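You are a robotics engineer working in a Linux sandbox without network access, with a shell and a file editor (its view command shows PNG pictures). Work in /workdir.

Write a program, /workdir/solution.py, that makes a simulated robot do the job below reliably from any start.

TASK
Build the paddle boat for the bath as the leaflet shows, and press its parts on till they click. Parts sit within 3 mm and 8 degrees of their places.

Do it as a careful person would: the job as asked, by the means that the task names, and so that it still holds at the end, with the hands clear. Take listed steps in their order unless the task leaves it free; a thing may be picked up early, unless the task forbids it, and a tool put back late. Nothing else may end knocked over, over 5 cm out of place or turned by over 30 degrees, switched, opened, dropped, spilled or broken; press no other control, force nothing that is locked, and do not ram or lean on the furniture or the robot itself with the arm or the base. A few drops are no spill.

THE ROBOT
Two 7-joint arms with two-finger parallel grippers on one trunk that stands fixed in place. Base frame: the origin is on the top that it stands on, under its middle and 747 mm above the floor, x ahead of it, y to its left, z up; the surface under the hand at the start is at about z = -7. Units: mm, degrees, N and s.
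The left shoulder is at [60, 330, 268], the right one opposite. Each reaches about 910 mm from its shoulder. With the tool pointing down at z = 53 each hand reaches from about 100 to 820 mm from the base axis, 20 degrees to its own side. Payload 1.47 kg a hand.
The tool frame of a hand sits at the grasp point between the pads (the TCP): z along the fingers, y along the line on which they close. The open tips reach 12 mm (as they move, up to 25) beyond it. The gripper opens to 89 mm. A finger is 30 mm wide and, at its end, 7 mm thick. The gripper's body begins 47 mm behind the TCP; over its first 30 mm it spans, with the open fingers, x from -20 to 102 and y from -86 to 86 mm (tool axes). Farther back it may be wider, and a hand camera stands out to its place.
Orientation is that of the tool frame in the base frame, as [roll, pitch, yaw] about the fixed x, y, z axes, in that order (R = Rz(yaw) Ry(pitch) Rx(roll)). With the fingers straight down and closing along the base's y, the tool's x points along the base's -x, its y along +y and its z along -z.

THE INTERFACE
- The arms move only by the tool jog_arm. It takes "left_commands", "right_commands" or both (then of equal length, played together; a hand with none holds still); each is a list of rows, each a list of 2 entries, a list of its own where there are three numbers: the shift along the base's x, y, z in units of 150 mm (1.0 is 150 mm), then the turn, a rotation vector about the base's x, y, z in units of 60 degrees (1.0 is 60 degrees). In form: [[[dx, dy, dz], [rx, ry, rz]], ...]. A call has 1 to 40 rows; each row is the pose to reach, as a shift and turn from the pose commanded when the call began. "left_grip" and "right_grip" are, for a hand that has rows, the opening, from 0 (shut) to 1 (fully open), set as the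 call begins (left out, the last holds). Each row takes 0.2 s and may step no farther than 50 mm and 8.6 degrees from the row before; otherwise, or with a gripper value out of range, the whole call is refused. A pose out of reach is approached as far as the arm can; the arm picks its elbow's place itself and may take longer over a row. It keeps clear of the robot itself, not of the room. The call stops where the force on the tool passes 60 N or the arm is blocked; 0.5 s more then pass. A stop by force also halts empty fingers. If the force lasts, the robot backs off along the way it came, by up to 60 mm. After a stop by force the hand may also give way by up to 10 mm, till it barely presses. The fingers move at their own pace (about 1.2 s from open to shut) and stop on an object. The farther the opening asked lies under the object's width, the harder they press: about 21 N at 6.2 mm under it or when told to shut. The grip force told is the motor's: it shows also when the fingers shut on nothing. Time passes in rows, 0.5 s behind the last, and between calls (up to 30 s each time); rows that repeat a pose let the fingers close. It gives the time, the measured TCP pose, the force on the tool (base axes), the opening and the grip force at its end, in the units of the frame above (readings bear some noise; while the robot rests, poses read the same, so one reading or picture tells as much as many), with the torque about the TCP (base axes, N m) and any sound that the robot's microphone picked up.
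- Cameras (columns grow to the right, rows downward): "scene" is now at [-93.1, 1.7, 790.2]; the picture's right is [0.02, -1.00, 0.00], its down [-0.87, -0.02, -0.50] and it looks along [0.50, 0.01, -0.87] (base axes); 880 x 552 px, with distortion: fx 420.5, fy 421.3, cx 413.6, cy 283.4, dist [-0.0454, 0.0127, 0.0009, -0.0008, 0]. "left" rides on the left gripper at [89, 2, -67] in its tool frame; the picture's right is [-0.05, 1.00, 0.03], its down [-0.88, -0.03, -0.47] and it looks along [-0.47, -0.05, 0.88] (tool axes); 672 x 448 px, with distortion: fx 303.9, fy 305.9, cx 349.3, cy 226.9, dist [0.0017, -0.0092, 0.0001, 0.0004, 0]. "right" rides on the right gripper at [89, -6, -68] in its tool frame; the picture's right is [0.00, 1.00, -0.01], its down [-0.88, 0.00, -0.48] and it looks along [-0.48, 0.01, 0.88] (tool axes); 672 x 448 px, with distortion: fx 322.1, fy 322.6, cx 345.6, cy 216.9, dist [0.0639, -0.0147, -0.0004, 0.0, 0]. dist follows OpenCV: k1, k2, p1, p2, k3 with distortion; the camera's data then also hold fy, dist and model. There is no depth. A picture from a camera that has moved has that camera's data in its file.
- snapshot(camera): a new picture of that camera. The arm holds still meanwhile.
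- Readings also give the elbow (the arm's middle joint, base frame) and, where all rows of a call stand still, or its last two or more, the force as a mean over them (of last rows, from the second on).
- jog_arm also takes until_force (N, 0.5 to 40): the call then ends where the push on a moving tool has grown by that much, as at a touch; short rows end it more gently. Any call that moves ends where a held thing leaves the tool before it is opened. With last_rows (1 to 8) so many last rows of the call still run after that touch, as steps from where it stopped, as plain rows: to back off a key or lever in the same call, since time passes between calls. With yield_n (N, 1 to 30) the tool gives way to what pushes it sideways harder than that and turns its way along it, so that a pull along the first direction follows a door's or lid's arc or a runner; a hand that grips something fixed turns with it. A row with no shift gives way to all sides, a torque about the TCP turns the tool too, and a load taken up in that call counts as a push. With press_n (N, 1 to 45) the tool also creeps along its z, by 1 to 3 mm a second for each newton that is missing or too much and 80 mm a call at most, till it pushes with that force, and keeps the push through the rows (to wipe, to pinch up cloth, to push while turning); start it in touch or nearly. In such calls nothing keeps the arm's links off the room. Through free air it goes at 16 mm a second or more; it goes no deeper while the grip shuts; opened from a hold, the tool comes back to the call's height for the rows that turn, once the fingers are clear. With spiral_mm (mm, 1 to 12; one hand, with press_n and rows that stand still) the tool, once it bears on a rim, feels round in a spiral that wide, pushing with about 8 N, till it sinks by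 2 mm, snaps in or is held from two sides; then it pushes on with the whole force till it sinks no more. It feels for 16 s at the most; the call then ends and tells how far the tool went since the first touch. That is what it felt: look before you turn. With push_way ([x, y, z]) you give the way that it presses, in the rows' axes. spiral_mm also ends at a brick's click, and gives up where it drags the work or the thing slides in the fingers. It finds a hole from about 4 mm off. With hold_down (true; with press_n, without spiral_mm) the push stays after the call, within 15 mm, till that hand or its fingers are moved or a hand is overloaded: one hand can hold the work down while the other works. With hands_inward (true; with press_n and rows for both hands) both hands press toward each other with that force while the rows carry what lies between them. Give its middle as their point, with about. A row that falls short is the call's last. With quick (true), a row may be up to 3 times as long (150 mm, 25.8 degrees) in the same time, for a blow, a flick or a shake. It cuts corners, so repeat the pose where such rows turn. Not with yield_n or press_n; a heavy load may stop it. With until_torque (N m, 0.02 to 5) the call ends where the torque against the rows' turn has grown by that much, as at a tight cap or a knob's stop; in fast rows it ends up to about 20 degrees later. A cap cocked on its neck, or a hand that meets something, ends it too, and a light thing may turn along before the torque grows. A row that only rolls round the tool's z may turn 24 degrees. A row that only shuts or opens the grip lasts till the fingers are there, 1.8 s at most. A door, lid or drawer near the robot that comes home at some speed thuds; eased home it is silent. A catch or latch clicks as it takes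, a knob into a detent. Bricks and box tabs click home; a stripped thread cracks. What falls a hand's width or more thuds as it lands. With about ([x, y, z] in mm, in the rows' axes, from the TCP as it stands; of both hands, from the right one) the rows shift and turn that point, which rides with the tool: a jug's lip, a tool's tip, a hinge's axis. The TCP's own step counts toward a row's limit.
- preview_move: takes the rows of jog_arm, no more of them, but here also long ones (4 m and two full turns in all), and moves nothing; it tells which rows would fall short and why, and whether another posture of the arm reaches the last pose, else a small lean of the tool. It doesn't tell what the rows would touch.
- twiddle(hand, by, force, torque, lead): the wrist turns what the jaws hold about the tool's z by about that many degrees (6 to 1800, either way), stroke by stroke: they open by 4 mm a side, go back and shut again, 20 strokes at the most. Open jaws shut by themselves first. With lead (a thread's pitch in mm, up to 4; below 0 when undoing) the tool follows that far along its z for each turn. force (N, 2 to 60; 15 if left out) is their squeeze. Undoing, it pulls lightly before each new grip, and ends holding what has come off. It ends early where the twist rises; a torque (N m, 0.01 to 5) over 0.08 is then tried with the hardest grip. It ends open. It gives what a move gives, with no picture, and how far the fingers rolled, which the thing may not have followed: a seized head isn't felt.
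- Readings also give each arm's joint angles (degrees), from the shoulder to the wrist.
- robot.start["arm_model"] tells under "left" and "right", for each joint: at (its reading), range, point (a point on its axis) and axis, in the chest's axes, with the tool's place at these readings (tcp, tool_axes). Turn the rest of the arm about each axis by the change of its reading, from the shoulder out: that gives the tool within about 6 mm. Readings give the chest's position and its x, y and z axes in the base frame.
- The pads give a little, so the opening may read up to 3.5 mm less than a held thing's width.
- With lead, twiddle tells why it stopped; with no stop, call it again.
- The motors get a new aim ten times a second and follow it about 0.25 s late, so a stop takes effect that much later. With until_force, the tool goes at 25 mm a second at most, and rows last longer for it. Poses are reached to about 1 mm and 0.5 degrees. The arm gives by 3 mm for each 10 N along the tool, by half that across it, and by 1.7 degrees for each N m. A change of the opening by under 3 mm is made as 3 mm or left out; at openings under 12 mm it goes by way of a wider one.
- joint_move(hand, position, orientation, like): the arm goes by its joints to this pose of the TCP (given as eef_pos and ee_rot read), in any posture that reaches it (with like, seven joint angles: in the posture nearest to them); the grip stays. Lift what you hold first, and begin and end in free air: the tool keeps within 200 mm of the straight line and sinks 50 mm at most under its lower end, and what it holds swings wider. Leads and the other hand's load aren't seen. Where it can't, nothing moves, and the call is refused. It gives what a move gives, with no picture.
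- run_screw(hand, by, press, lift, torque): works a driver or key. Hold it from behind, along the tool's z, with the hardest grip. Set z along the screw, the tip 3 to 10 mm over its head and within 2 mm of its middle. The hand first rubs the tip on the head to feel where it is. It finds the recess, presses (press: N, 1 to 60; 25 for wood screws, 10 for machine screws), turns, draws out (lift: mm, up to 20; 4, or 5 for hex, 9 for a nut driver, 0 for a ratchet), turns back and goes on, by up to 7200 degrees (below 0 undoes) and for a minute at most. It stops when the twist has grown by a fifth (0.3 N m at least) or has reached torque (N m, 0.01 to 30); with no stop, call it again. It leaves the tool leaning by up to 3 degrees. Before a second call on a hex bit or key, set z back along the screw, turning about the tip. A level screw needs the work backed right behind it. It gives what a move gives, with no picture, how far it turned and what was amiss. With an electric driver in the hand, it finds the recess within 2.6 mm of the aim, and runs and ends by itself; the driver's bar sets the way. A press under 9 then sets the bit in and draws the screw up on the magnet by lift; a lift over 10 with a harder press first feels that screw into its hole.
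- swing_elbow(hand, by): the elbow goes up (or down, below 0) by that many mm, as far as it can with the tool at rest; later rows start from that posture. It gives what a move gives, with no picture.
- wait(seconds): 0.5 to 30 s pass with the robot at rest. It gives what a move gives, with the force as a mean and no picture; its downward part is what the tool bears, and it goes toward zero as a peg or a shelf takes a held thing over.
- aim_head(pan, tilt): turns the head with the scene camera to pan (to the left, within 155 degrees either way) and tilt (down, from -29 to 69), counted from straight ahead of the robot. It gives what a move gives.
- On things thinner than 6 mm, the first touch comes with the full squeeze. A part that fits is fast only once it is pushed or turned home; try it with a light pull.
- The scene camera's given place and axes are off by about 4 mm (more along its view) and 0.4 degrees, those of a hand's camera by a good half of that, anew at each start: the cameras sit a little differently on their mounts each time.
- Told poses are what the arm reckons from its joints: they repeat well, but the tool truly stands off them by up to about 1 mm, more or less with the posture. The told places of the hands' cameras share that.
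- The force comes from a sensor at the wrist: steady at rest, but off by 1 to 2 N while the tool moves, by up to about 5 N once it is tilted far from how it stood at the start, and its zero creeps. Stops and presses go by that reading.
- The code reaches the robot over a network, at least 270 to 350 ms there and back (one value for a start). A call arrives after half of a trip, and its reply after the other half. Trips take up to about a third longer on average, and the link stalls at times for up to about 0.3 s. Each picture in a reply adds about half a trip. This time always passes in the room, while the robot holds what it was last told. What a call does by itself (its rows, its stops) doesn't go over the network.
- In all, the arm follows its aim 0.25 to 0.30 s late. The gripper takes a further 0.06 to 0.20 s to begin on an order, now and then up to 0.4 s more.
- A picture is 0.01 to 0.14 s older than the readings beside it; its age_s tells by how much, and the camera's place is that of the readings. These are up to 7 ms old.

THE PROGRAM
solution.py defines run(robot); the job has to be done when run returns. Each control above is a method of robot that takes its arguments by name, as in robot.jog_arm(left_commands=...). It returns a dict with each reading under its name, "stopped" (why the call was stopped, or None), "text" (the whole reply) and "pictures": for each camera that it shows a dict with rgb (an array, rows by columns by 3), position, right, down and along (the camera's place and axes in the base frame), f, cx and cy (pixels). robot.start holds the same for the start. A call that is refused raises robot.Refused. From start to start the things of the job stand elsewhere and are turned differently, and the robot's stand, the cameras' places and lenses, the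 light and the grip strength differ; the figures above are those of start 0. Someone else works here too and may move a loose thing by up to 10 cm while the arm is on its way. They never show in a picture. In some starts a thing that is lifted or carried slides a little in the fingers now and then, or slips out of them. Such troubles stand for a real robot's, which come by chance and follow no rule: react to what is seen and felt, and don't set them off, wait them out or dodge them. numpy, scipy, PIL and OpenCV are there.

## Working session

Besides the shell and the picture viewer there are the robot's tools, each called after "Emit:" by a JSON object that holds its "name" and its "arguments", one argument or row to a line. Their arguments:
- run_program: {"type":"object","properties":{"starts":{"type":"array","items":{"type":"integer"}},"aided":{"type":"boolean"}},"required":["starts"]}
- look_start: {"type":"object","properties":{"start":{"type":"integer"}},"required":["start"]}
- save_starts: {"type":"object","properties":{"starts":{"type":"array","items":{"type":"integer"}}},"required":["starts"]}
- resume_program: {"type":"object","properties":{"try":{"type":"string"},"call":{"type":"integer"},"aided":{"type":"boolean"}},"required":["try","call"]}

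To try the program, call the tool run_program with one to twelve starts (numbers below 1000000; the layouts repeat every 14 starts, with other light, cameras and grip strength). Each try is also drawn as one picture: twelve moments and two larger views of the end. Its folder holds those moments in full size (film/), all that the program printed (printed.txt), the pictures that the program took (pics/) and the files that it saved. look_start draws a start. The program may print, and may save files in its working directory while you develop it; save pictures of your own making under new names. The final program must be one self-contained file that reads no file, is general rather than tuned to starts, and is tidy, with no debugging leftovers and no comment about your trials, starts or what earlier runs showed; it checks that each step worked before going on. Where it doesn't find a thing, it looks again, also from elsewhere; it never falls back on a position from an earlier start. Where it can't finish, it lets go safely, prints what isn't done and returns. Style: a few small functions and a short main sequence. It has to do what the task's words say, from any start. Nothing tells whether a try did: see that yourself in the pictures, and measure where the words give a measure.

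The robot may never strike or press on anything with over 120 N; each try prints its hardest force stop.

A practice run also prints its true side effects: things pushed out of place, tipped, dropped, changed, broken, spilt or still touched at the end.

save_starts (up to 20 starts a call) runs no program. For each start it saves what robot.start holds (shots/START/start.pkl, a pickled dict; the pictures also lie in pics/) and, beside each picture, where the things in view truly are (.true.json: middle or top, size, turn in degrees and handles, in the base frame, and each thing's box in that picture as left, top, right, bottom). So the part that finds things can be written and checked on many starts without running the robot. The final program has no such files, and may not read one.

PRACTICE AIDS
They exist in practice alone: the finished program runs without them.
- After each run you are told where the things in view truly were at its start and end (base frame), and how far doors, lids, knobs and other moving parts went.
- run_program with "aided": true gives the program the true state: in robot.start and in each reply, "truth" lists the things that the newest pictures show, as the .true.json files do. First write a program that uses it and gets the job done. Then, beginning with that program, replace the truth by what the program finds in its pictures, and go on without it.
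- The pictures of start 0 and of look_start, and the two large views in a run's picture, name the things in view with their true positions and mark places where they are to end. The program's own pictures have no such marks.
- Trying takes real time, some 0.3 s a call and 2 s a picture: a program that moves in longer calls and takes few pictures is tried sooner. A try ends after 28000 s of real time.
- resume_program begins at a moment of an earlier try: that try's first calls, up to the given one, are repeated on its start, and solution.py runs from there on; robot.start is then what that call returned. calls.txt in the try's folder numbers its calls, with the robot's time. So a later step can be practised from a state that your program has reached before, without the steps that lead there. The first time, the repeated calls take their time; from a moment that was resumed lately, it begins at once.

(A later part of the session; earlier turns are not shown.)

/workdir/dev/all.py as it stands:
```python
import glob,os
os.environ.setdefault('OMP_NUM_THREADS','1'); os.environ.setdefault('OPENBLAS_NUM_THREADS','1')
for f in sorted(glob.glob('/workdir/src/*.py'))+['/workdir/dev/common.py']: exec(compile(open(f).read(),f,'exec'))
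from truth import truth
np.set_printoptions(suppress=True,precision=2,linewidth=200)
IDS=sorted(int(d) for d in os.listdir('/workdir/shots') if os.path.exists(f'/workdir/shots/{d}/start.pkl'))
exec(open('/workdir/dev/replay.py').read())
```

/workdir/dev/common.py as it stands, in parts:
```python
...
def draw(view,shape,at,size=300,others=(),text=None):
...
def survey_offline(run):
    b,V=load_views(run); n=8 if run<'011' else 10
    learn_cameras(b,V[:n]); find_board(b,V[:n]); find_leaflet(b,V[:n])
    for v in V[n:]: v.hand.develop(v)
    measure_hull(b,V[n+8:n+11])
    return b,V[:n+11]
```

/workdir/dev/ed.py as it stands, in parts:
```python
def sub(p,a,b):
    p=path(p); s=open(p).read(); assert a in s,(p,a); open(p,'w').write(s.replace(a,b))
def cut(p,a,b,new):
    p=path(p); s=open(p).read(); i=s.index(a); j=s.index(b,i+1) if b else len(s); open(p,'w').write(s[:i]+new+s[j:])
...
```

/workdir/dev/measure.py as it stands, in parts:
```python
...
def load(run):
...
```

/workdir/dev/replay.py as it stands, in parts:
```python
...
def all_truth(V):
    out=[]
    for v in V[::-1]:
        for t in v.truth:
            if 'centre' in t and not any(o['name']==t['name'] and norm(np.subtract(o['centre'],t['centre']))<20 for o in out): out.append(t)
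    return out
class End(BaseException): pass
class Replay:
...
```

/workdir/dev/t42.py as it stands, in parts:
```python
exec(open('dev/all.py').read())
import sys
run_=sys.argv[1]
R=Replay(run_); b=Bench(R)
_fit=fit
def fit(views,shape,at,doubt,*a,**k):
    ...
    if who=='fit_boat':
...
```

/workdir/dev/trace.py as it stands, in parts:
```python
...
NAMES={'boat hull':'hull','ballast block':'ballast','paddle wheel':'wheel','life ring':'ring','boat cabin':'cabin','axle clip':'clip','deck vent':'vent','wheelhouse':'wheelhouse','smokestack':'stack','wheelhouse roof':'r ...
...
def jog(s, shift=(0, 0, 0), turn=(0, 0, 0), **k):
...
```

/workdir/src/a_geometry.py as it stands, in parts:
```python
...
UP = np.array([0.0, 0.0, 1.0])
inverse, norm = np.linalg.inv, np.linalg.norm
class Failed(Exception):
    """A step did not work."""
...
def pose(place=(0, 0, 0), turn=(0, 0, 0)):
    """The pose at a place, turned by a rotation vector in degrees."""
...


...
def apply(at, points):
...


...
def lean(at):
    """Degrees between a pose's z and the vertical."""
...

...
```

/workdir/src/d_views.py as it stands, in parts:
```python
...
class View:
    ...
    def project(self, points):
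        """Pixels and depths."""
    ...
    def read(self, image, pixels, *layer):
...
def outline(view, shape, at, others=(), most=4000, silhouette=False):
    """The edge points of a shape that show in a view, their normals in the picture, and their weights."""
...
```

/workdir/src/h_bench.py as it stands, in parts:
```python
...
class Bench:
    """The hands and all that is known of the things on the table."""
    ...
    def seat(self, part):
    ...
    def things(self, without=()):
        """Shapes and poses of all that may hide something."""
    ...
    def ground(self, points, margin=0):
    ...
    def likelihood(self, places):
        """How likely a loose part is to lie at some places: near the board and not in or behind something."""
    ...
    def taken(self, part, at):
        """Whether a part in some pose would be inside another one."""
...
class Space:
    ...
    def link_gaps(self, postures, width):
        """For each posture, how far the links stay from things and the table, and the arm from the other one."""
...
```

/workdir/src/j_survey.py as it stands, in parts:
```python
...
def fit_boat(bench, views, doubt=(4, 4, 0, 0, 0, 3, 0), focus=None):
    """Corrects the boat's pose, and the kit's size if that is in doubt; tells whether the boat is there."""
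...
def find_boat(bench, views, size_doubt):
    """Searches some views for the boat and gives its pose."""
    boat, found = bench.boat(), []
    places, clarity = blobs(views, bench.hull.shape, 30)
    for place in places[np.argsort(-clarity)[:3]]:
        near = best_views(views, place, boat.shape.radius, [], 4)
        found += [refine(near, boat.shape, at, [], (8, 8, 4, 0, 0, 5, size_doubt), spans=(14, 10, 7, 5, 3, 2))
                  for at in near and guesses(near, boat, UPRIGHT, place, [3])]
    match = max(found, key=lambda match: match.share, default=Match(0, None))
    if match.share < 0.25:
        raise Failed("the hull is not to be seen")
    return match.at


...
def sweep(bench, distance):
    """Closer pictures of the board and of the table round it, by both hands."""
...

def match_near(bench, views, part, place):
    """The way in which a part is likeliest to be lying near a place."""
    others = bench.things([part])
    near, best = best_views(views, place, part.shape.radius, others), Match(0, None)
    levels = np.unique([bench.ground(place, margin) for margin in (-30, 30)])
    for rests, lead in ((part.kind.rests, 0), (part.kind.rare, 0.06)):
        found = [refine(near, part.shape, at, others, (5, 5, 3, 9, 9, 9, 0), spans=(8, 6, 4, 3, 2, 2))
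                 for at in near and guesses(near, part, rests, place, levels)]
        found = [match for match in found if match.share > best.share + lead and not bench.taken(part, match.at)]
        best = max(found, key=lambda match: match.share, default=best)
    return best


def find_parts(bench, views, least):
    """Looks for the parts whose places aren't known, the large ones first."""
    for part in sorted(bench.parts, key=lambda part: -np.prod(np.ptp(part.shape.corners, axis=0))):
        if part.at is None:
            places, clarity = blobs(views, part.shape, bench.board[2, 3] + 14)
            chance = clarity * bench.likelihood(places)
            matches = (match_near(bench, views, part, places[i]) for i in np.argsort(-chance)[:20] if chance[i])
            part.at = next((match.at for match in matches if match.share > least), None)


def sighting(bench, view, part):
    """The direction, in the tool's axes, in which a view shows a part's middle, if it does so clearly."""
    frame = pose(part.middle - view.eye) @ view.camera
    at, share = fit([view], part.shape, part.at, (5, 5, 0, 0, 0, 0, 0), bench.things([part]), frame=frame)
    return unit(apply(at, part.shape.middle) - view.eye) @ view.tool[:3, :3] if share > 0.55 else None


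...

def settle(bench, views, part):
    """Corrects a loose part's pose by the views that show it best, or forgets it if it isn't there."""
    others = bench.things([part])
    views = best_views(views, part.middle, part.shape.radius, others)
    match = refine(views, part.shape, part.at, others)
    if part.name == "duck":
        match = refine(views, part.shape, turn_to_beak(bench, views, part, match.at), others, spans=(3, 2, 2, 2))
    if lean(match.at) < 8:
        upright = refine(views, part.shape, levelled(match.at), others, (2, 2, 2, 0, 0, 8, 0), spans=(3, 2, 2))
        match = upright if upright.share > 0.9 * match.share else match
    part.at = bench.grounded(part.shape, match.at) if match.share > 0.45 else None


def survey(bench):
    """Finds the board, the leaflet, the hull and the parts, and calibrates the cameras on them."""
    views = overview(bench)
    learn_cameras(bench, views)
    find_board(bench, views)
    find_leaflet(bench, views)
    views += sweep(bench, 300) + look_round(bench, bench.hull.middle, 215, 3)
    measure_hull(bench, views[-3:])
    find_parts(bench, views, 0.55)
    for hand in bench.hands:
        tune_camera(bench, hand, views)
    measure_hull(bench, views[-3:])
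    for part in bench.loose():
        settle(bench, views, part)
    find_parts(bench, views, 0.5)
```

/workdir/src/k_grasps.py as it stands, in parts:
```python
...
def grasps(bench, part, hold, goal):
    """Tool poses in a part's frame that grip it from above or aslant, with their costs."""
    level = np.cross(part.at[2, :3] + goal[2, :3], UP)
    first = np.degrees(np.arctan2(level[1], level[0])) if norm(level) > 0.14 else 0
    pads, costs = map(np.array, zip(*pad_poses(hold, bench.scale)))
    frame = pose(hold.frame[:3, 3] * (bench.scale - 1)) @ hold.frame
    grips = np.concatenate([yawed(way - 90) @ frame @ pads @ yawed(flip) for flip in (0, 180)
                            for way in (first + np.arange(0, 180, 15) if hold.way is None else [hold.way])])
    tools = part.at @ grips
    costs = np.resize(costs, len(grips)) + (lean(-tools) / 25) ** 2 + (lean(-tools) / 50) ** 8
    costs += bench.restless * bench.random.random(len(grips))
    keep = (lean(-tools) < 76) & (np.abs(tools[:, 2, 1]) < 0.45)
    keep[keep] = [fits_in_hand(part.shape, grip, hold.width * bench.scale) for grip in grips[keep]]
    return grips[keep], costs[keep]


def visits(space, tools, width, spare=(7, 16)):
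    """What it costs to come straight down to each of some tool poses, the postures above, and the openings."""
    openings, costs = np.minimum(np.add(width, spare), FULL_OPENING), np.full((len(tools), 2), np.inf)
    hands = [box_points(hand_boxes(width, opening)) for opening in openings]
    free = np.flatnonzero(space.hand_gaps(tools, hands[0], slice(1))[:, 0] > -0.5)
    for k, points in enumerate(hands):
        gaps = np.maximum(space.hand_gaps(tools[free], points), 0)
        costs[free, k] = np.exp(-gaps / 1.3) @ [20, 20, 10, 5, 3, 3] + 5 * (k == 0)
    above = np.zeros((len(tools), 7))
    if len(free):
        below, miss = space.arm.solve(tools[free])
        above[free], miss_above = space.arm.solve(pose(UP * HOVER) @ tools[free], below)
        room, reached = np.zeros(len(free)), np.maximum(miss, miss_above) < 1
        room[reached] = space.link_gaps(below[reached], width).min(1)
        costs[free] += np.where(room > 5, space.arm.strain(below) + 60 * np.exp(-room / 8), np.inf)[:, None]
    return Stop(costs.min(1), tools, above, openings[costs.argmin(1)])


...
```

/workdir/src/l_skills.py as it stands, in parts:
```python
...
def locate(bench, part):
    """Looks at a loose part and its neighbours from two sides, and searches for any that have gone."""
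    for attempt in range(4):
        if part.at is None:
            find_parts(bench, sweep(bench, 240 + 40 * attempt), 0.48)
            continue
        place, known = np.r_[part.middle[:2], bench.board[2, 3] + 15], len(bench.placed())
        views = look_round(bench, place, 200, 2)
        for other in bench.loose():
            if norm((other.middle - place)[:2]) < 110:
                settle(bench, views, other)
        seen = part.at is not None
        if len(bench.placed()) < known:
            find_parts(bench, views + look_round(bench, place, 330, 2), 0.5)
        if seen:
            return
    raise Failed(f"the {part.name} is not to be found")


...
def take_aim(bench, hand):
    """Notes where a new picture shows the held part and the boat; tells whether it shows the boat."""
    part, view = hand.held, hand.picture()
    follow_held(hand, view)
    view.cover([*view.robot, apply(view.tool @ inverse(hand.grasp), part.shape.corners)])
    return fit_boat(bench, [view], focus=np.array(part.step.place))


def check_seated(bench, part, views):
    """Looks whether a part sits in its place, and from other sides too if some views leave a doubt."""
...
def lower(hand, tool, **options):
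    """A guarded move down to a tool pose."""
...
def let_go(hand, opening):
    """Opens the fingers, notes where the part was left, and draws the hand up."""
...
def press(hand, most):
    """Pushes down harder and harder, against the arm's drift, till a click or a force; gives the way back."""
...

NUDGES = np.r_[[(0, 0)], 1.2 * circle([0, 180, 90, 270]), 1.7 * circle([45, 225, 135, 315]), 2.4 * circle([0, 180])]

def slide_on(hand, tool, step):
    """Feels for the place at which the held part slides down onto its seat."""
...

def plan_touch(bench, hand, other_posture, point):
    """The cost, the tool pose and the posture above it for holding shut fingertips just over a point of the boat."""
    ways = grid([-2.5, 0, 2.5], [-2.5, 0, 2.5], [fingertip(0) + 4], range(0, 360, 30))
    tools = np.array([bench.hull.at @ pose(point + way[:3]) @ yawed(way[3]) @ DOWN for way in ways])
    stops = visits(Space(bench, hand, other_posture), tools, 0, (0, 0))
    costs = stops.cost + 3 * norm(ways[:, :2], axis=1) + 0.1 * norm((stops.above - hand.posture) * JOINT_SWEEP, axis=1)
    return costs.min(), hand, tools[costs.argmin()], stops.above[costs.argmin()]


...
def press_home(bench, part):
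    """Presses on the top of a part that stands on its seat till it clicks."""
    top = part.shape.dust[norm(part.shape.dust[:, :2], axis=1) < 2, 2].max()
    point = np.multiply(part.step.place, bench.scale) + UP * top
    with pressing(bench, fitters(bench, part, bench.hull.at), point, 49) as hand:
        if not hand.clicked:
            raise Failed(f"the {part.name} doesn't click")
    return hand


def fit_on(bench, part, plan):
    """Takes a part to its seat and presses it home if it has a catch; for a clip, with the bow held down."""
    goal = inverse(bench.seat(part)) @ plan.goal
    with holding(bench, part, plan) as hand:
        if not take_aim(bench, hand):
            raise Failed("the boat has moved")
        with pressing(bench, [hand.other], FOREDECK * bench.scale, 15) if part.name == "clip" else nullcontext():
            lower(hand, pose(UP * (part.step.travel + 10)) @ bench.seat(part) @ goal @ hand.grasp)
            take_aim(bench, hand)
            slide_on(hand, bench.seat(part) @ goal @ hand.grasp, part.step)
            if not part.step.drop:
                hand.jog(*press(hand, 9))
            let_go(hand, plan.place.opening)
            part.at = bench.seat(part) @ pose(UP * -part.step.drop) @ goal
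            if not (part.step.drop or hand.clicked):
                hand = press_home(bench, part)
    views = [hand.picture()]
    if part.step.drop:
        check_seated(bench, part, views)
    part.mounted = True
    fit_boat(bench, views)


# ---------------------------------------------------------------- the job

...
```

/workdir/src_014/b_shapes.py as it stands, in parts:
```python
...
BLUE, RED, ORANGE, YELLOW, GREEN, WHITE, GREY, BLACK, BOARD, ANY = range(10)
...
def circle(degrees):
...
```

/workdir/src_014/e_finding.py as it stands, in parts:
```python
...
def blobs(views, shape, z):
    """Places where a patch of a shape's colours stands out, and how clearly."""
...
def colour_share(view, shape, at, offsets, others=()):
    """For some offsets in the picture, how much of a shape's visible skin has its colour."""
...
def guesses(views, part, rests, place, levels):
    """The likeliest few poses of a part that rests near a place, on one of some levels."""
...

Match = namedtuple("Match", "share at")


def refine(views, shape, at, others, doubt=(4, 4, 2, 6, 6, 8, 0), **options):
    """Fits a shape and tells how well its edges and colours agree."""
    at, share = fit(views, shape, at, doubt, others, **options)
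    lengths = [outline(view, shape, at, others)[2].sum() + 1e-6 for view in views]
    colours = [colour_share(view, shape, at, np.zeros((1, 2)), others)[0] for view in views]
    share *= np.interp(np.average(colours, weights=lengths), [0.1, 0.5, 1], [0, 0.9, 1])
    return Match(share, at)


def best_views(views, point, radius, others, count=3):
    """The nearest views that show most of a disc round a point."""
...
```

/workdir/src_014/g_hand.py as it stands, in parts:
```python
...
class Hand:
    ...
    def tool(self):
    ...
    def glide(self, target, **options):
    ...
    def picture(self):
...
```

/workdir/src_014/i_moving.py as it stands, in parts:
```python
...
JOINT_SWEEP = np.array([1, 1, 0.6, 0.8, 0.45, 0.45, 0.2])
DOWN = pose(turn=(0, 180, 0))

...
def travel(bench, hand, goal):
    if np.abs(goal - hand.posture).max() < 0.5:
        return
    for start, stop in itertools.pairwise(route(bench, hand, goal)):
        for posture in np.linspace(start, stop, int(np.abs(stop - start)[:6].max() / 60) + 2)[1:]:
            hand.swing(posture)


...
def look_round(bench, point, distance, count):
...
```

View /workdir/v/a.png

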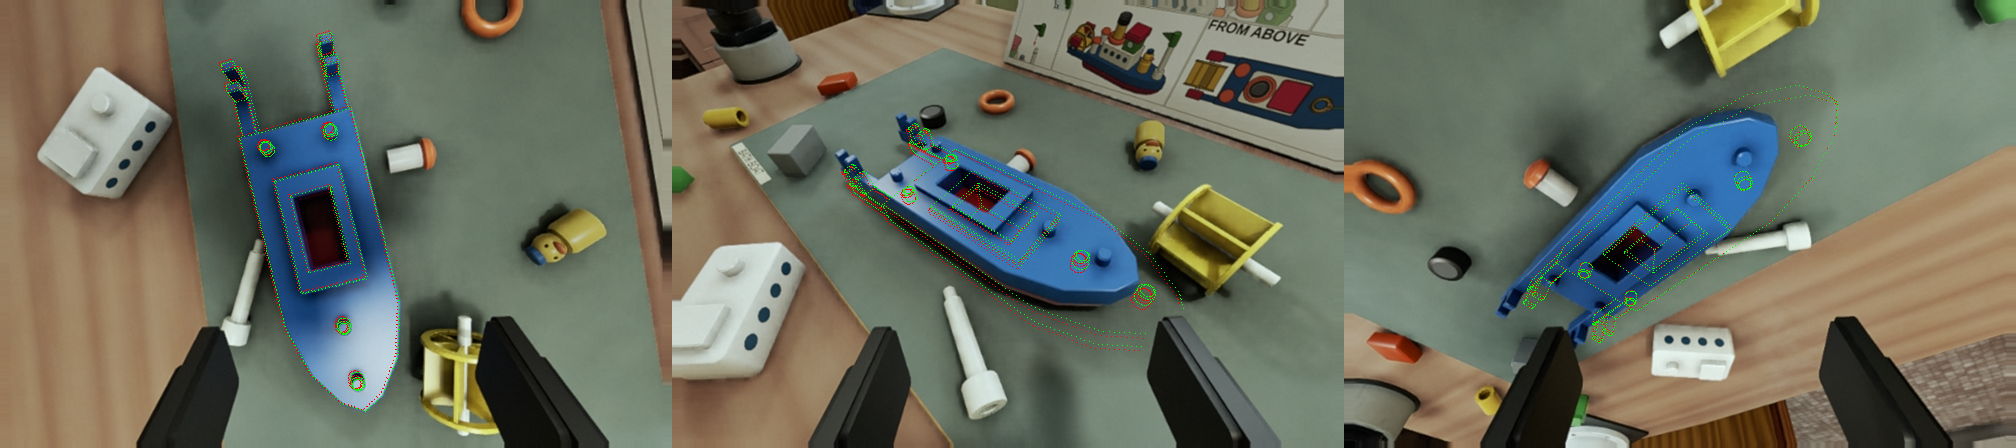

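```bash
cd /workdir && python3 - <<'E'
exec(open('dev/all.py').read())
s,log=pickle.load(open('runs/016_start34/log.pkl','rb'))
for k,(n,a,r) in list(enumerate(log))[54:68]:
    print(k+1,n,a.get('hand',a.get('camera')),r.get('t'),r.get('left_eef_pos'),r.get('right_eef_pos'),r.get('stopped'),[(t['centre'],t.get('turn',t.get('yaw'))) for t in r.get('truth',[]) if 'hull' in t['name']])
E
python3 dev/t42.py 016_start19
```

```text
55 joint_move right 106.5 [370.8, 591.0, 358.5] [527.6, 65.9, 200.7] None [([536.0, -153.0, 26.0], -9.0)]
56 snapshot right None None None None [([536.0, -153.0, 26.0], -9.0)]
57 joint_move right 110.0 [370.6, 591.1, 358.4] [327.7, 151.1, 241.8] None [([536.0, -153.0, 26.0], -9.0)]
58 joint_move right 111.2 [370.5, 591.2, 358.4] [327.6, 151.8, 201.9] None [([536.0, -153.0, 26.0], -9.0)]
59 snapshot right None None None None [([536.0, -153.0, 26.0], -9.0)]
60 joint_move right 115.0 [370.5, 591.3, 358.4] [588.3, -157.2, 138.9] None [([536.0, -153.0, 26.0], -9.0)]
61 snapshot right None None None None [([536.0, -153.0, 26.0], -9.0)]
62 joint_move right 117.9 [371.0, 590.6, 358.4] [603.4, -242.7, 83.6] None [([509.0, -138.0, 26.0], -9.0)]
63 snapshot right None None None None [([509.0, -138.0, 26.0], -9.0)]
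64 joint_move right 122.2 [370.6, 591.1, 358.4] [574.0, -193.2, 130.0] None [([509.0, -138.0, 26.0], -9.0)]
65 joint_move right 124.4 [370.3, 591.3, 358.5] [568.1, -148.2, 147.9] None [([509.0, -138.0, 26.0], -9.0)]
66 snapshot right None None None None [([509.0, -138.0, 26.0], -9.0)]
67 jog_arm None 126.4 [370.3, 591.2, 358.5] [567.8, -148.2, 147.4] None [([509.0, -138.0, 26.0], -9.0)]
68 jog_arm None 128.9 [370.4, 591.2, 358.5] [567.3, -148.2, 329.3] None [([509.0, -138.0, 26.0], -9.0)]
fit_boat 63 0.6754833766619008 [262.29 389.35   5.64] [263.03 388.17   5.8 ] 1.2074182697257333e-06 1.0029244151515257 1.0185520692760812
fit_boat 63 0.6936437373570737 [263.03 388.17   5.8 ] [263.23 388.03   5.81] 0.0 1.000281473102312 1.02153073838009
settle ballast [783.22 577.39  11.72] 89.20727518650119
E ZeroDivisionError("Weights sum to zero, can't be normalized")
[('boat hull', [263.0, 388.0, 28.0]), ('ballast block', [505.0, 452.0, 21.0]), ('paddle wheel', [253.0, 157.0, 33.0]), ('boat cabin', [419.0, 440.0, 25.0]), ('axle clip', [366.0, 30.0, 12.0]), ('axle clip', [183.0, 70.0, 12.0]), ('deck vent', [110.0, 202.0, 9.0]), ('deck vent', [403.0, 311.0, 15.0]), ('wheelhouse', [233.0, 771.0, 14.0]), ('smokestack', [407.0, 662.0, 17.0]), ('wheelhouse roof', [476.0, 602.0, 12.0]), ('smokestack crown', [268.0, 572.0, 12.0]), ('duck captain', [434.0, 135.0, 17.0]), ('boat mast', [331.0, 170.0, 13.0]), ('bath boat board', [357.0, 350.0, 1.0]), ('teal pajama top', [298.0, -226.0, 20.0])]
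```

```bash
cd /workdir && cat > dev/t43.py <<'E'
exec(open('dev/all.py').read())
import sys
run_=sys.argv[1]
R=Replay(run_); b=Bench(R)
_m=match_near; ims=[]
def match_near(bench,views,part,place):
    r=_m(bench,views,part,place)
    print(part.name,place,round(r.share,2), None if r.at is None else (apply(r.at,part.shape.middle),round(lean(r.at))))
    if part.name in sys.argv[2:] and r.at is not None:
        for v in best_views(views,place,part.shape.radius,bench.things([part])): ims.append(draw(v,part.shape,r.at,text=f'{part.name} {r.share:.2f}')); cv2.imwrite('v/b.png',v.rgb[...,::-1])
    return r
def tune_camera(*a): raise End()
try: survey(b)
except (Failed,End,ZeroDivisionError) as e: print('E',repr(e))
cv2.imwrite('v/a.png',np.hstack(ims))
E
time python3 dev/t43.py 016_start19 ballast
```

```text
wheel [252.  160.   19.8] 0.64 (array([253.69, 157.21,  32.74]), 0)
cabin [424.  424.   19.8] 0.64 (array([418.43, 439.29,  25.6 ]), 0)
wheelhouse [196.  360.   19.8] 0.27 (array([200.24, 367.02,  15.64]), 99)
wheelhouse [236.  768.   19.8] 0.61 (array([233.42, 771.07,  14.96]), 1)
ballast [524.  640.   19.8] 0.34 (array([529.64, 641.05,   5.15]), 90)
ballast [404.  308.   19.8] 0.13 (array([404.74, 296.53,  19.83]), 12)
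ballast [484.   28.   19.8] 0.3 (array([488.11,  35.24,  14.33]), 9)
ballast [232.  664.   19.8] 0.28 (array([237.81, 641.02,  17.28]), 7)
ballast [188.   44.   19.8] 0.2 (array([191.8 ,  44.38,  13.13]), 12)
ballast [312.  152.   19.8] 0.21 (array([321.76, 153.36,  23.18]), 4)
ballast [120.  208.   19.8] 0.05 (array([ 96.12, 210.95,  15.25]), 18)
ballast [372.  664.   19.8] 0.16 (array([390.12, 640.79,  22.53]), 8)
ballast [212.  424.   19.8] 0.14 (array([214.33, 408.91,  15.05]), 5)
ballast [264.  568.   19.8] 0.24 (array([259.43, 581.66,  19.27]), 2)
ballast [196.  140.   19.8] 0.12 (array([212.49, 157.11,  22.31]), 2)
ballast [-24.  328.   19.8] 0.34 (array([-29.17, 348.65,  14.97]), 3)
ballast [404.   32.   19.8] 0.27 (array([412.  ,  28.36,  14.54]), 6)
ballast [804.  832.   19.8] 0 None
ballast [328.  480.   19.8] 0.12 (array([331.29, 486.53,  17.02]), 12)
ballast [ 264.  -184.    19.8] 0.11 (array([ 275.4 , -176.16,   16.39]), 9)
ballast [488.  128.   19.8] 0.22 (array([493.04, 106.4 ,  12.8 ]), 8)
ballast [800.  564.   19.8] 0.87 (array([783.22, 577.39,  11.72]), 89)
mast [516.  640.   19.8] 0.27 (array([506.26, 664.32,   3.81]), 90)
mast [480.   32.   19.8] 0.29 (array([459.46,  16.94,   1.34]), 91)
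mast [232.  652.   19.8] 0.42 (array([217.64, 642.17,   9.36]), 94)
mast [316.  152.   19.8] 0.72 (array([330.34, 168.5 ,  15.31]), 95)
duck [428.  132.   19.8] 0.78 (array([433.79, 135.68,  16.82]), 99)
stack [404.  664.   19.8] 0.71 (array([406.67, 662.03,  16.34]), 89)
roof [472.  604.   19.8] 0.68 (array([475.04, 602.52,  10.71]), 1)
ring [396.  320.   19.8] 0.04 (array([400.93, 307.91,  13.87]), 4)
ring [360.   24.   19.8] 0.05 (array([369.61,  30.45,  10.8 ]), 2)
ring [172.   68.   19.8] 0.05 (array([179.54,  71.08,   7.02]), 6)
ring [164.  560.   19.8] 0.76 (array([157.86, 561.13,   4.33]), 1)
vent [400.  316.   19.8] 0.53 (array([401.27, 311.49,  15.26]), 86)
vent [112.  196.   19.8] 0.66 (array([110.08, 201.95,   8.33]), 86)
vent [400.  316.   19.8] 0.53 (array([401.27, 311.49,  15.26]), 86)
vent [164.  564.   19.8] 0 None
vent [184.  384.   19.8] 0.18 (array([183.95, 383.9 ,  13.14]), 5)
vent [488.   24.   19.8] 0.21 (array([492.11,  27.78,   8.6 ]), 83)
vent [200.  764.   19.8] 0.16 (array([208.4 , 763.19,   8.52]), 86)
vent [360.   20.   19.8] 0.15 (array([365.68,  29.82,  16.47]), 6)
vent [168.   64.   19.8] 0.14 (array([181.09,  71.5 ,  14.44]), 1)
vent [228.  664.   19.8] 0.24 (array([232.08, 657.85,  20.19]), 86)
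vent [180.  328.   19.8] 0.14 (array([178.96, 337.38,  14.67]), 5)
vent [528.  648.   19.8] 0.17 (array([535.98, 650.31,   9.36]), 85)
vent [220.  600.   19.8] 0.23 (array([210.36, 599.24,   7.77]), 83)
vent [524.  212.   19.8] 0.2 (array([531.79, 223.75,  16.54]), 77)
vent [812.  848.   19.8] 0 None
vent [172.  132.   19.8] 0.06 (array([163.93, 132.06,  16.44]), 2)
vent [252.  516.   19.8] 0.03 (array([270.25, 530.47,  16.8 ]), 84)
vent [460.  656.   19.8] 0.08 (array([448.12, 645.68,  16.81]), 81)
vent [ 264.  -180.    19.8] 0.12 (array([ 265.95, -183.79,   12.12]), 83)
vent [532.  312.   19.8] 0.24 (array([537.1 , 297.08,  16.67]), 79)
vent [516.  156.   19.8] 0.2 (array([527.42, 152.62,   9.07]), 82)
vent [532.  356.   19.8] 0.12 (array([535.18, 370.37,  16.22]), 2)
flag [192.  360.   19.8] 0.68 (array([194.81, 367.21,  11.5 ]), 91)
crown [408.  304.   19.8] 0.2 (array([407.04, 306.8 ,  12.5 ]), 6)
crown [376.  668.   19.8] 0.18 (array([392.88, 651.57,  12.89]), 89)
crown [392.  648.   19.8] 0.16 (array([390.39, 656.44,  19.19]), 90)
crown [180.   44.   19.8] 0.12 (array([180.71,  41.2 ,   6.97]), 5)
crown [488.   24.   19.8] 0.13 (array([488.97,  19.4 ,   5.5 ]), 1)
crown [228.  672.   19.8] 0.15 (array([226.68, 669.81,   5.5 ]), 5)
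crown [444.  600.   19.8] 0.13 (array([442.62, 603.48,  16.05]), 90)
crown [536.  652.   19.8] 0.14 (array([534.25, 653.11,   5.16]), 1)
crown [268.  576.   19.8] 0.73 (array([267.61, 571.76,  13.03]), 0)
clip [184.   68.   19.8] 0.86 (array([182.84,  69.26,  11.64]), 1)
clip [364.   28.   19.8] 0.68 (array([366.21,  30.32,  14.03]), 1)
E End()
real	1m19.365s
user	1m17.891s
sys	0m0.862s
```

View /workdir/v/b.png

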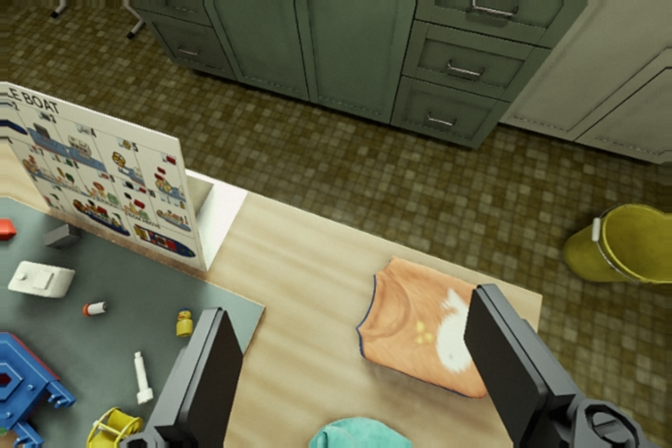

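```bash
cd /workdir && cat > dev/t44.py <<'E'
exec(open('dev/all.py').read())
import sys
b,V=survey_offline(sys.argv[1]); name=sys.argv[2]
T=all_truth(V); part=next(p for p in b.parts if p.name==name)
t=next(t for t in T if NAMES.get(t['name'])==name); c=np.array(t['centre'])
ims=[]
for v in best_views(V,c,30,b.things(),5):
    p=np.int32(v.project(c)[0]); M=np.float32([[2,0,150-2*p[0]],[0,2,150-2*p[1]]])
    w=lambda im:cv2.warpAffine(im,M,(300,300))
    g=lambda im:cv2.cvtColor(np.uint8(im),cv2.COLOR_GRAY2BGR)
    ims.append(np.vstack([w(v.rgb[...,::-1].copy()),w(g(v.colours[GREY])),w(g(np.float32(v.odd)*255))]))
cv2.imwrite('v/a.png',np.hstack(ims))
places,cl=blobs(V,part.shape,b.board[2,3]+14); ch=cl*b.likelihood(places); o=np.argsort(-ch)
for r,i in enumerate(o):
    if norm((places[i]-c)[:2])<45: print(r,places[i],cl[i],ch[i])
print(ch[o][:25]); print(match_near(b,V,part,c))
E
python3 dev/t44.py 016_start19 ballast
```

```text
23 [508.   460.    21.09] 0.09812735011231455 0.09812735011231455
[0.34 0.31 0.28 0.27 0.26 0.25 0.24 0.24 0.22 0.22 0.18 0.17 0.16 0.15 0.15 0.15 0.15 0.14 0.12 0.11 0.11 0.1  0.1  0.1  0.1 ]
Match(share=np.float64(0.5191278834746661), at=array([[ -0.73,  -0.69,  -0.  , 504.17],
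       [  0.69,  -0.73,  -0.02, 453.37],
       [  0.01,  -0.01,   1.  ,   5.91],
       [  0.  ,   0.  ,   0.  ,   1.  ]]))
```

View /workdir/v/a.png

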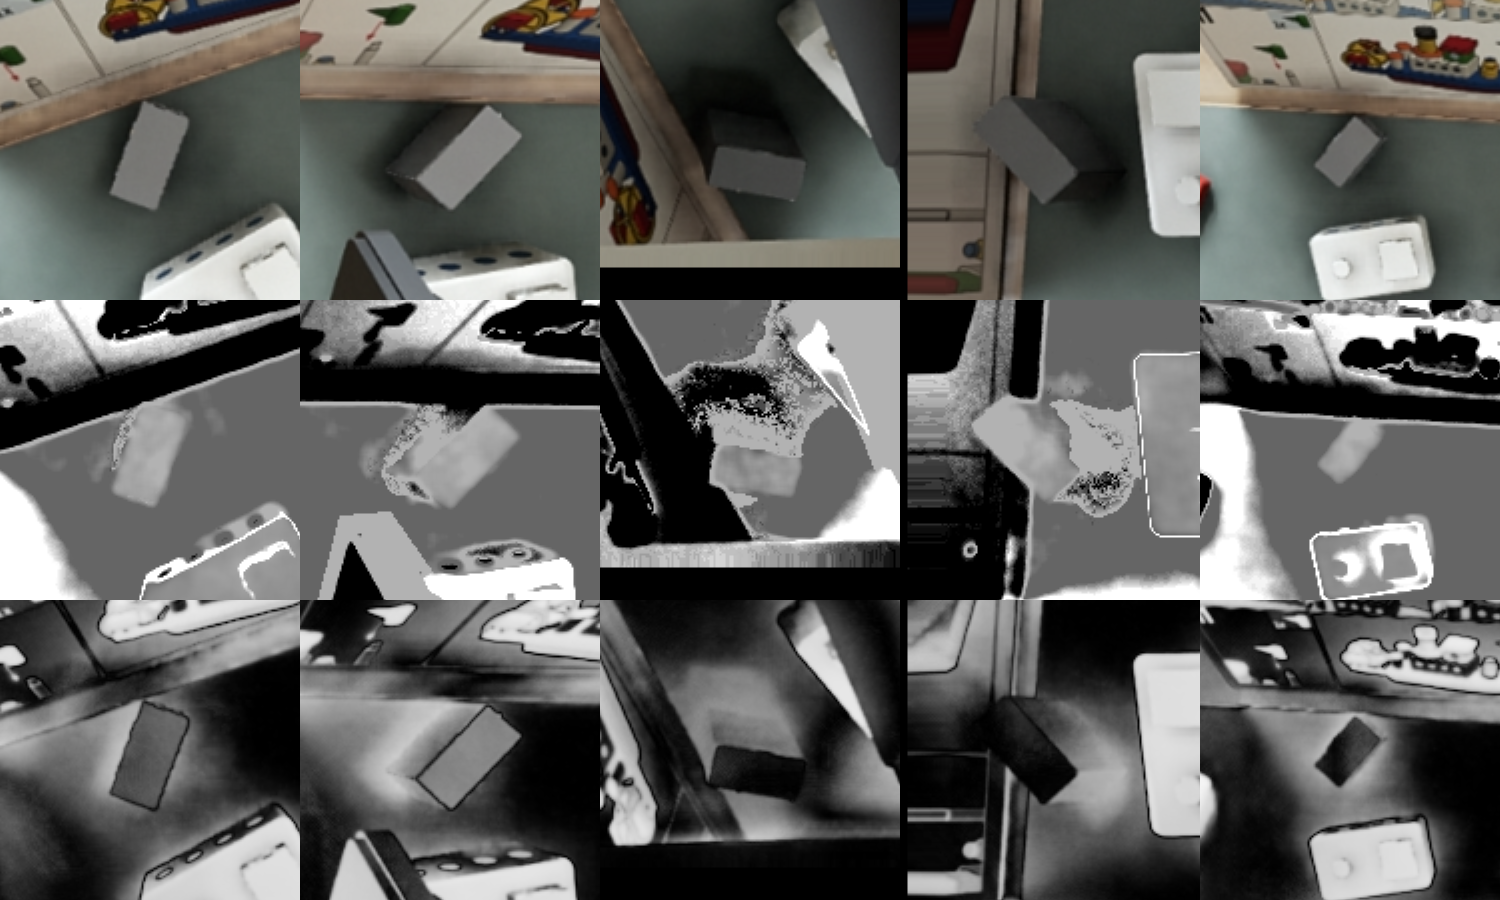

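```bash
cd /workdir && cp -r src src_016 && cat dev/ed.py && python3 - <<'E'
exec(open('dev/ed.py').read())
sub('k','room[reached] = space.link_gaps(below[reached], width).min(1)','room[reached] = np.hstack([space.link_gaps(some[reached], width) for some in (below, above[free])]).min(1)')
sub('k','    costs += bench.restless * bench.random.random(len(grips))\n','    costs += 2 * bench.restless * np.sin((tools[:, :3, :3] * bench.random.normal(size=(3, 3))).sum((1, 2))) ** 2\n')
sub('i','int(np.abs(stop - start)[:6].max() / 60) + 2','int(np.max(np.abs(stop - start) / LONGEST_SWING)) + 2')
sub('i','DOWN = pose','LONGEST_SWING = [60] * 6 + [170]\nDOWN = pose')
sub('e','''Match = namedtuple("Match", "share at")
''','''Match = namedtuple("Match", "share at")
NO_MATCH, SURE = Match(0, None), 0.55


def best_match(matches):
    return max(matches, key=lambda match: match.share, default=NO_MATCH)
''')
sub('e','''    lengths = [outline(view, shape, at, others)[2].sum() + 1e-6 for view in views]
    colours = [colour_share(view, shape, at, np.zeros((1, 2)), others)[0] for view in views]
    share *= np.interp(np.average(colours, weights=lengths), [0.1, 0.5, 1], [0, 0.9, 1])
    return Match(share, at)''','''    lengths = [outline(view, shape, at, others)[2].sum() for view in views]
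    colours = [colour_share(view, shape, at, np.zeros((1, 2)), others)[0] for view in views]
    return Match(share * np.interp(np.dot(colours, lengths) / max(sum(lengths), 60), [0.1, 0.5, 1], [0, 0.9, 1]), at)''')
sub('j','match = max(found, key=lambda match: match.share, default=Match(0, None))','match = best_match(found)')
cut('j','def match_near','def sighting','''def match_near(bench, views, part, place):
    """The way in which a part is likeliest to be lying near a place."""
    def plausible(at):
        return not bench.taken(part, at) and best_views(near, apply(at, part.shape.middle), part.shape.radius, others)

    others = bench.things([part])
    near, best = best_views(views, place, part.shape.radius, others), NO_MATCH
    levels = np.unique([bench.ground(place, margin) for margin in (-30, 30)])
    for rests, lead in ((part.kind.rests, 0), (part.kind.rare, 0.06)):
        found = [refine(near, part.shape, at, others, (5, 5, 3, 9, 9, 9, 0), spans=(8, 6, 4, 3, 2, 2))
                 for at in near and guesses(near, part, rests, place, levels)]
        best = best_match([best] + [match for match in found if match.share > best.share + lead and plausible(match.at)])
    return best


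def find_parts(bench, views, enough):
    """Looks for the parts whose places aren't known, the large ones first."""
    for part in sorted(bench.parts, key=lambda part: -np.prod(np.ptp(part.shape.corners, axis=0))):
        if part.at is None:
            places, clarity = blobs(views, part.shape, bench.board[2, 3] + 14)
            chance, best = clarity * bench.likelihood(places), NO_MATCH
            for i in np.argsort(-chance)[:25]:
                if chance[i] and best.share < SURE:
                    best = best_match([best, match_near(bench, views, part, places[i])])
            part.at = best.at if best.share > enough else None


''')
sub('j','''    match = refine(views, part.shape, part.at, others)
''','''    match = refine(views, part.shape, part.at, others)
    if match.share < 0.5:
        match = best_match([match, match_near(bench, views, part, part.middle)])
''')
sub('j','if match.share > 0.45 else None','if match.share > 0.42 else None')
sub('j','find_parts(bench, views, 0.55)','find_parts(bench, views, 0.5)')
sub('j','''        settle(bench, views, part)
    find_parts(bench, views, 0.5)''','''        settle(bench, views, part)
    find_parts(bench, views, 0.47)''')
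sub('l','find_parts(bench, sweep(bench, 240 + 40 * attempt), 0.48)','find_parts(bench, sweep(bench, 240 + 40 * attempt), 0.47 - 0.03 * attempt)')
sub('l','look_round(bench, place, 330, 2), 0.5)','look_round(bench, place, 330, 2), 0.47)')
cut('l','NUDGES =','def plan_touch','''def slide_on(bench, hand, goal):
    """Aims the held part at a pose in its seat, and feels for the place at which it slides on."""
    def over(height):
        return pose(UP * height) @ bench.seat(hand.held) @ goal @ hand.grasp

    def down():
        return hand.clicked or hand.tool[2, 3] < over(min(0.55 * step.travel, 4.5))[2, 3]

    step, hand.clicked = hand.held.step, False
    for nudge in np.r_[[(0, 0)], 1.3 * circle([0, 180, 90, 270]), 2 * circle([45, 225, 135, 315])]:
        lower(hand, over(step.travel + 10))
        take_aim(bench, hand)
        aside = pose(hand.tool[:3, :2] @ nudge * [1, 1, 0])
        hand.glide(aside @ over(step.travel + 3), step=5)
        hand.glide(aside @ over(0), step=1.5, until_force=4)
        if not (down() or step.drop):
            hand.jog(press_n=8, spiral_mm=3, push_way=[0, 0, -1])
        if down():
            return
        hand.jog(UP * (over(step.travel + 6)[2, 3] - hand.tool[2, 3]))
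    raise Failed(f"the {step.name} doesn't slide on")


''')
sub('l','''            raise Failed(f"the {part.name} doesn't click")
    return hand
''','''            raise Failed(f"the {part.name} doesn't click")
''')
cut('l','            lower(hand, pose(UP * (part.step.travel + 10))','# ---------------------------------------------------------------- the job','''            slide_on(bench, hand, goal)
            if not part.step.drop:
                hand.jog(*press(hand, 9))
            let_go(hand, plan.place.opening)
            views = [hand.picture()]
            fit_boat(bench, views, focus=part.step.place)
            part.at = bench.seat(part) @ pose(UP * -part.step.drop) @ goal
            if part.step.drop:
                check_seated(bench, part, views)
            elif not hand.clicked:
                press_home(bench, part)
    part.mounted = True


''')
sub('l','focus=np.array(part.step.place))','focus=part.step.place)')
E
grep -n "least" src/j_survey.py; cat dev/digest.py; cat dev/t24.py
```

```text
def sub(p,a,b):
    p=path(p); s=open(p).read(); assert a in s,(p,a); open(p,'w').write(s.replace(a,b))
def cut(p,a,b,new):
    p=path(p); s=open(p).read(); i=s.index(a); j=s.index(b,i+1) if b else len(s); open(p,'w').write(s[:i]+new+s[j:])
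def path(p):
    import glob
    return glob.glob(f'/workdir/src/{p}_*.py')[0] if len(p)==1 else p
32:    for least in (0.3, 0.45, 0.6, 0.75):
33:        labels = ndimage.label(ndimage.binary_opening(shown > least, np.ones((4, 4))))[0]
151:    x = least_squares(misses, np.zeros(6), loss="soft_l1", f_scale=0.5).x
import sys,re,numpy as np
V=lambda s:np.array(s.split(),float)
for run in sys.argv[1:]:
    print('==',run); line=''; aim=None
    for l in open(f'/workdir/runs/{run}/trace.txt'):
        w=l.split(); br=re.findall(r'\[([-\d. e+]*)\]',l)
        if w[1]=='TAKE':
            if line: print(line)
            line=f"{w[0]} {w[2]} {w[3][0]}{w[5]} {w[8]}"; aim=None
        elif w[1]=='FAILED': line+=' !!'+l[l.index('FAILED')+7:].split('[')[0][:45]
        elif w[1]=='width': line+=' w'+w[2]
        elif w[1]=='aim': aim=V(br[0]); line+=' |'
        elif w[1]=='check_seated': line+=' seen'+w[3]
        elif w[1]=='SPIRAL': line+=f' @{(V(br[0])-aim).round(1)}'+'*'*('snap' in l.split("'")[0])
        elif w[1]=='HOME': line+=' HOME'; aim=None; z0=None
        elif w[1]=='level': line+=' level'+str(V(br[0]))
        elif w[1]=='jog' and 'HOME' in line:
            p,F=V(br[2]),V(br[3]); z0=p if z0 is None else z0
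            if 'snap' in l: line+=f' snap{F[2]:.0f}N {(p-z0).round(1)}'
        elif w[1]=='SLID': line+=' '+' '.join(w[1:])
        elif w[1]=='jog' and aim is not None:
            sh,p,F=V(br[0]),V(br[2]),V(br[3]); d=p-aim
            if sh[2]<-7.2: line+=f' ({d[0]:.1f},{d[1]:.1f})z{d[2]:.1f}'+('*' if 'snap' in l else '')
            elif 'snap' in l: line+=f' snap{F[2]:.0f}N z{d[2]:.1f}'
        elif w[1]=='jog' and ('stopped' in l and V(br[0])[2]<-8 or 'thud' in l): line+=' STOP'+(' thud' if 'thud' in l else '')
    print(line)
exec(open('/workdir/dev/all.py').read()); exec(open('dev/fake.py').read())
def load_bench(i):
    b=Bench(Fake(i)); s,b.board,b.leaflet,ats=pickle.load(open(f'v/bench_{i}.pkl','rb')); b.move_boat(ats[0]@np.diag([s,s,s,1]))
    for p,a in zip(b.parts,ats): p.at=a
    for h in b.hands: h.swing(PARKED)
    return b
def do(b,p,plan,tag,t0):
    if plan.cost==np.inf: return f'{p.name} {tag} NONE'
    s=f"{p.name[:6]}{tag} {plan.hand.name[0]}{plan.cost:.0f}({plan.pick.cost:.0f},{plan.place.cost:.0f}) {lean(-plan.pick.tool):.0f}/{lean(-plan.place.tool):.0f}"+(f" {time.time()-t0:.0f}s" if time.time()-t0>8 else '')
    try:
        h=plan.hand; park(b,h.other); travel(b,h,plan.pick.above); h.jog(opening=plan.width); h.held,h.grasp=p,inverse(p.at)@plan.pick.tool; p.at=None; travel(b,h,plan.place.above)
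    except Failed as e: s+=' ROUTE!'+str(bool(h.held)); sp=Space(b,h,h.other.posture); print(h.posture,sp.leeway(np.linspace(np.r_[60,plan.pick.above[1:]],plan.pick.above,12),h.width),plan.pick.above,plan.pick.tool[:3,3]); h.swing(plan.place.above)
    h.held=None; p.at=plan.goal; h.jog(opening=88.8)
    return s
if __name__=='__main__':
  for i in map(int,sys.argv[1:]):
    b=load_bench(i); t0=T0=time.time(); site=choose_site(b); out=[f'== {i} site {site[:2,3].round()} {np.degrees(np.arctan2(site[1,0],site[0,0])):.0f} {time.time()-t0:.0f}s']
    zone=apply(site,grid(range(-140,141,20),range(-60,61,20),[0]))
    for p in b.loose():
        if crowding(b,p,site)>0: t0=time.time(); out.append(do(b,p,plan_staging(b,p,site),'~',t0))
    t0=time.time(); out.append(do(b,b.hull,best_plan(b,b.hull,[site]),'',t0)); b.hull.at=site
    for p in b.parts[1:]:
        hands=b.hands if p.name!='clip' else [b.hands[int(site[1,0]>0)]]
        for k in range(4):
            t0=time.time(); A=p.name=='flag' or k>1; plan=plan_fitting(b,p,25 if A else 6) if A or lean(p.at)<50 else NO_PLAN
            if plan.cost>30:
                st=plan_staging(b,p,site,85+150*k)
                if plan.cost>=st.cost+25+50*k:
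                    out.append(do(b,p,st,'~'+(f'[{plan.cost:.0f}]' if plan.cost<1e9 else ''),t0))
                    if st.cost==np.inf: break
                    continue
            out.append(do(b,p,plan,'',t0)); break
        p.at=b.seat(p); p.mounted=True
    print('; '.join(out),round(time.time()-T0),flush=True)
```

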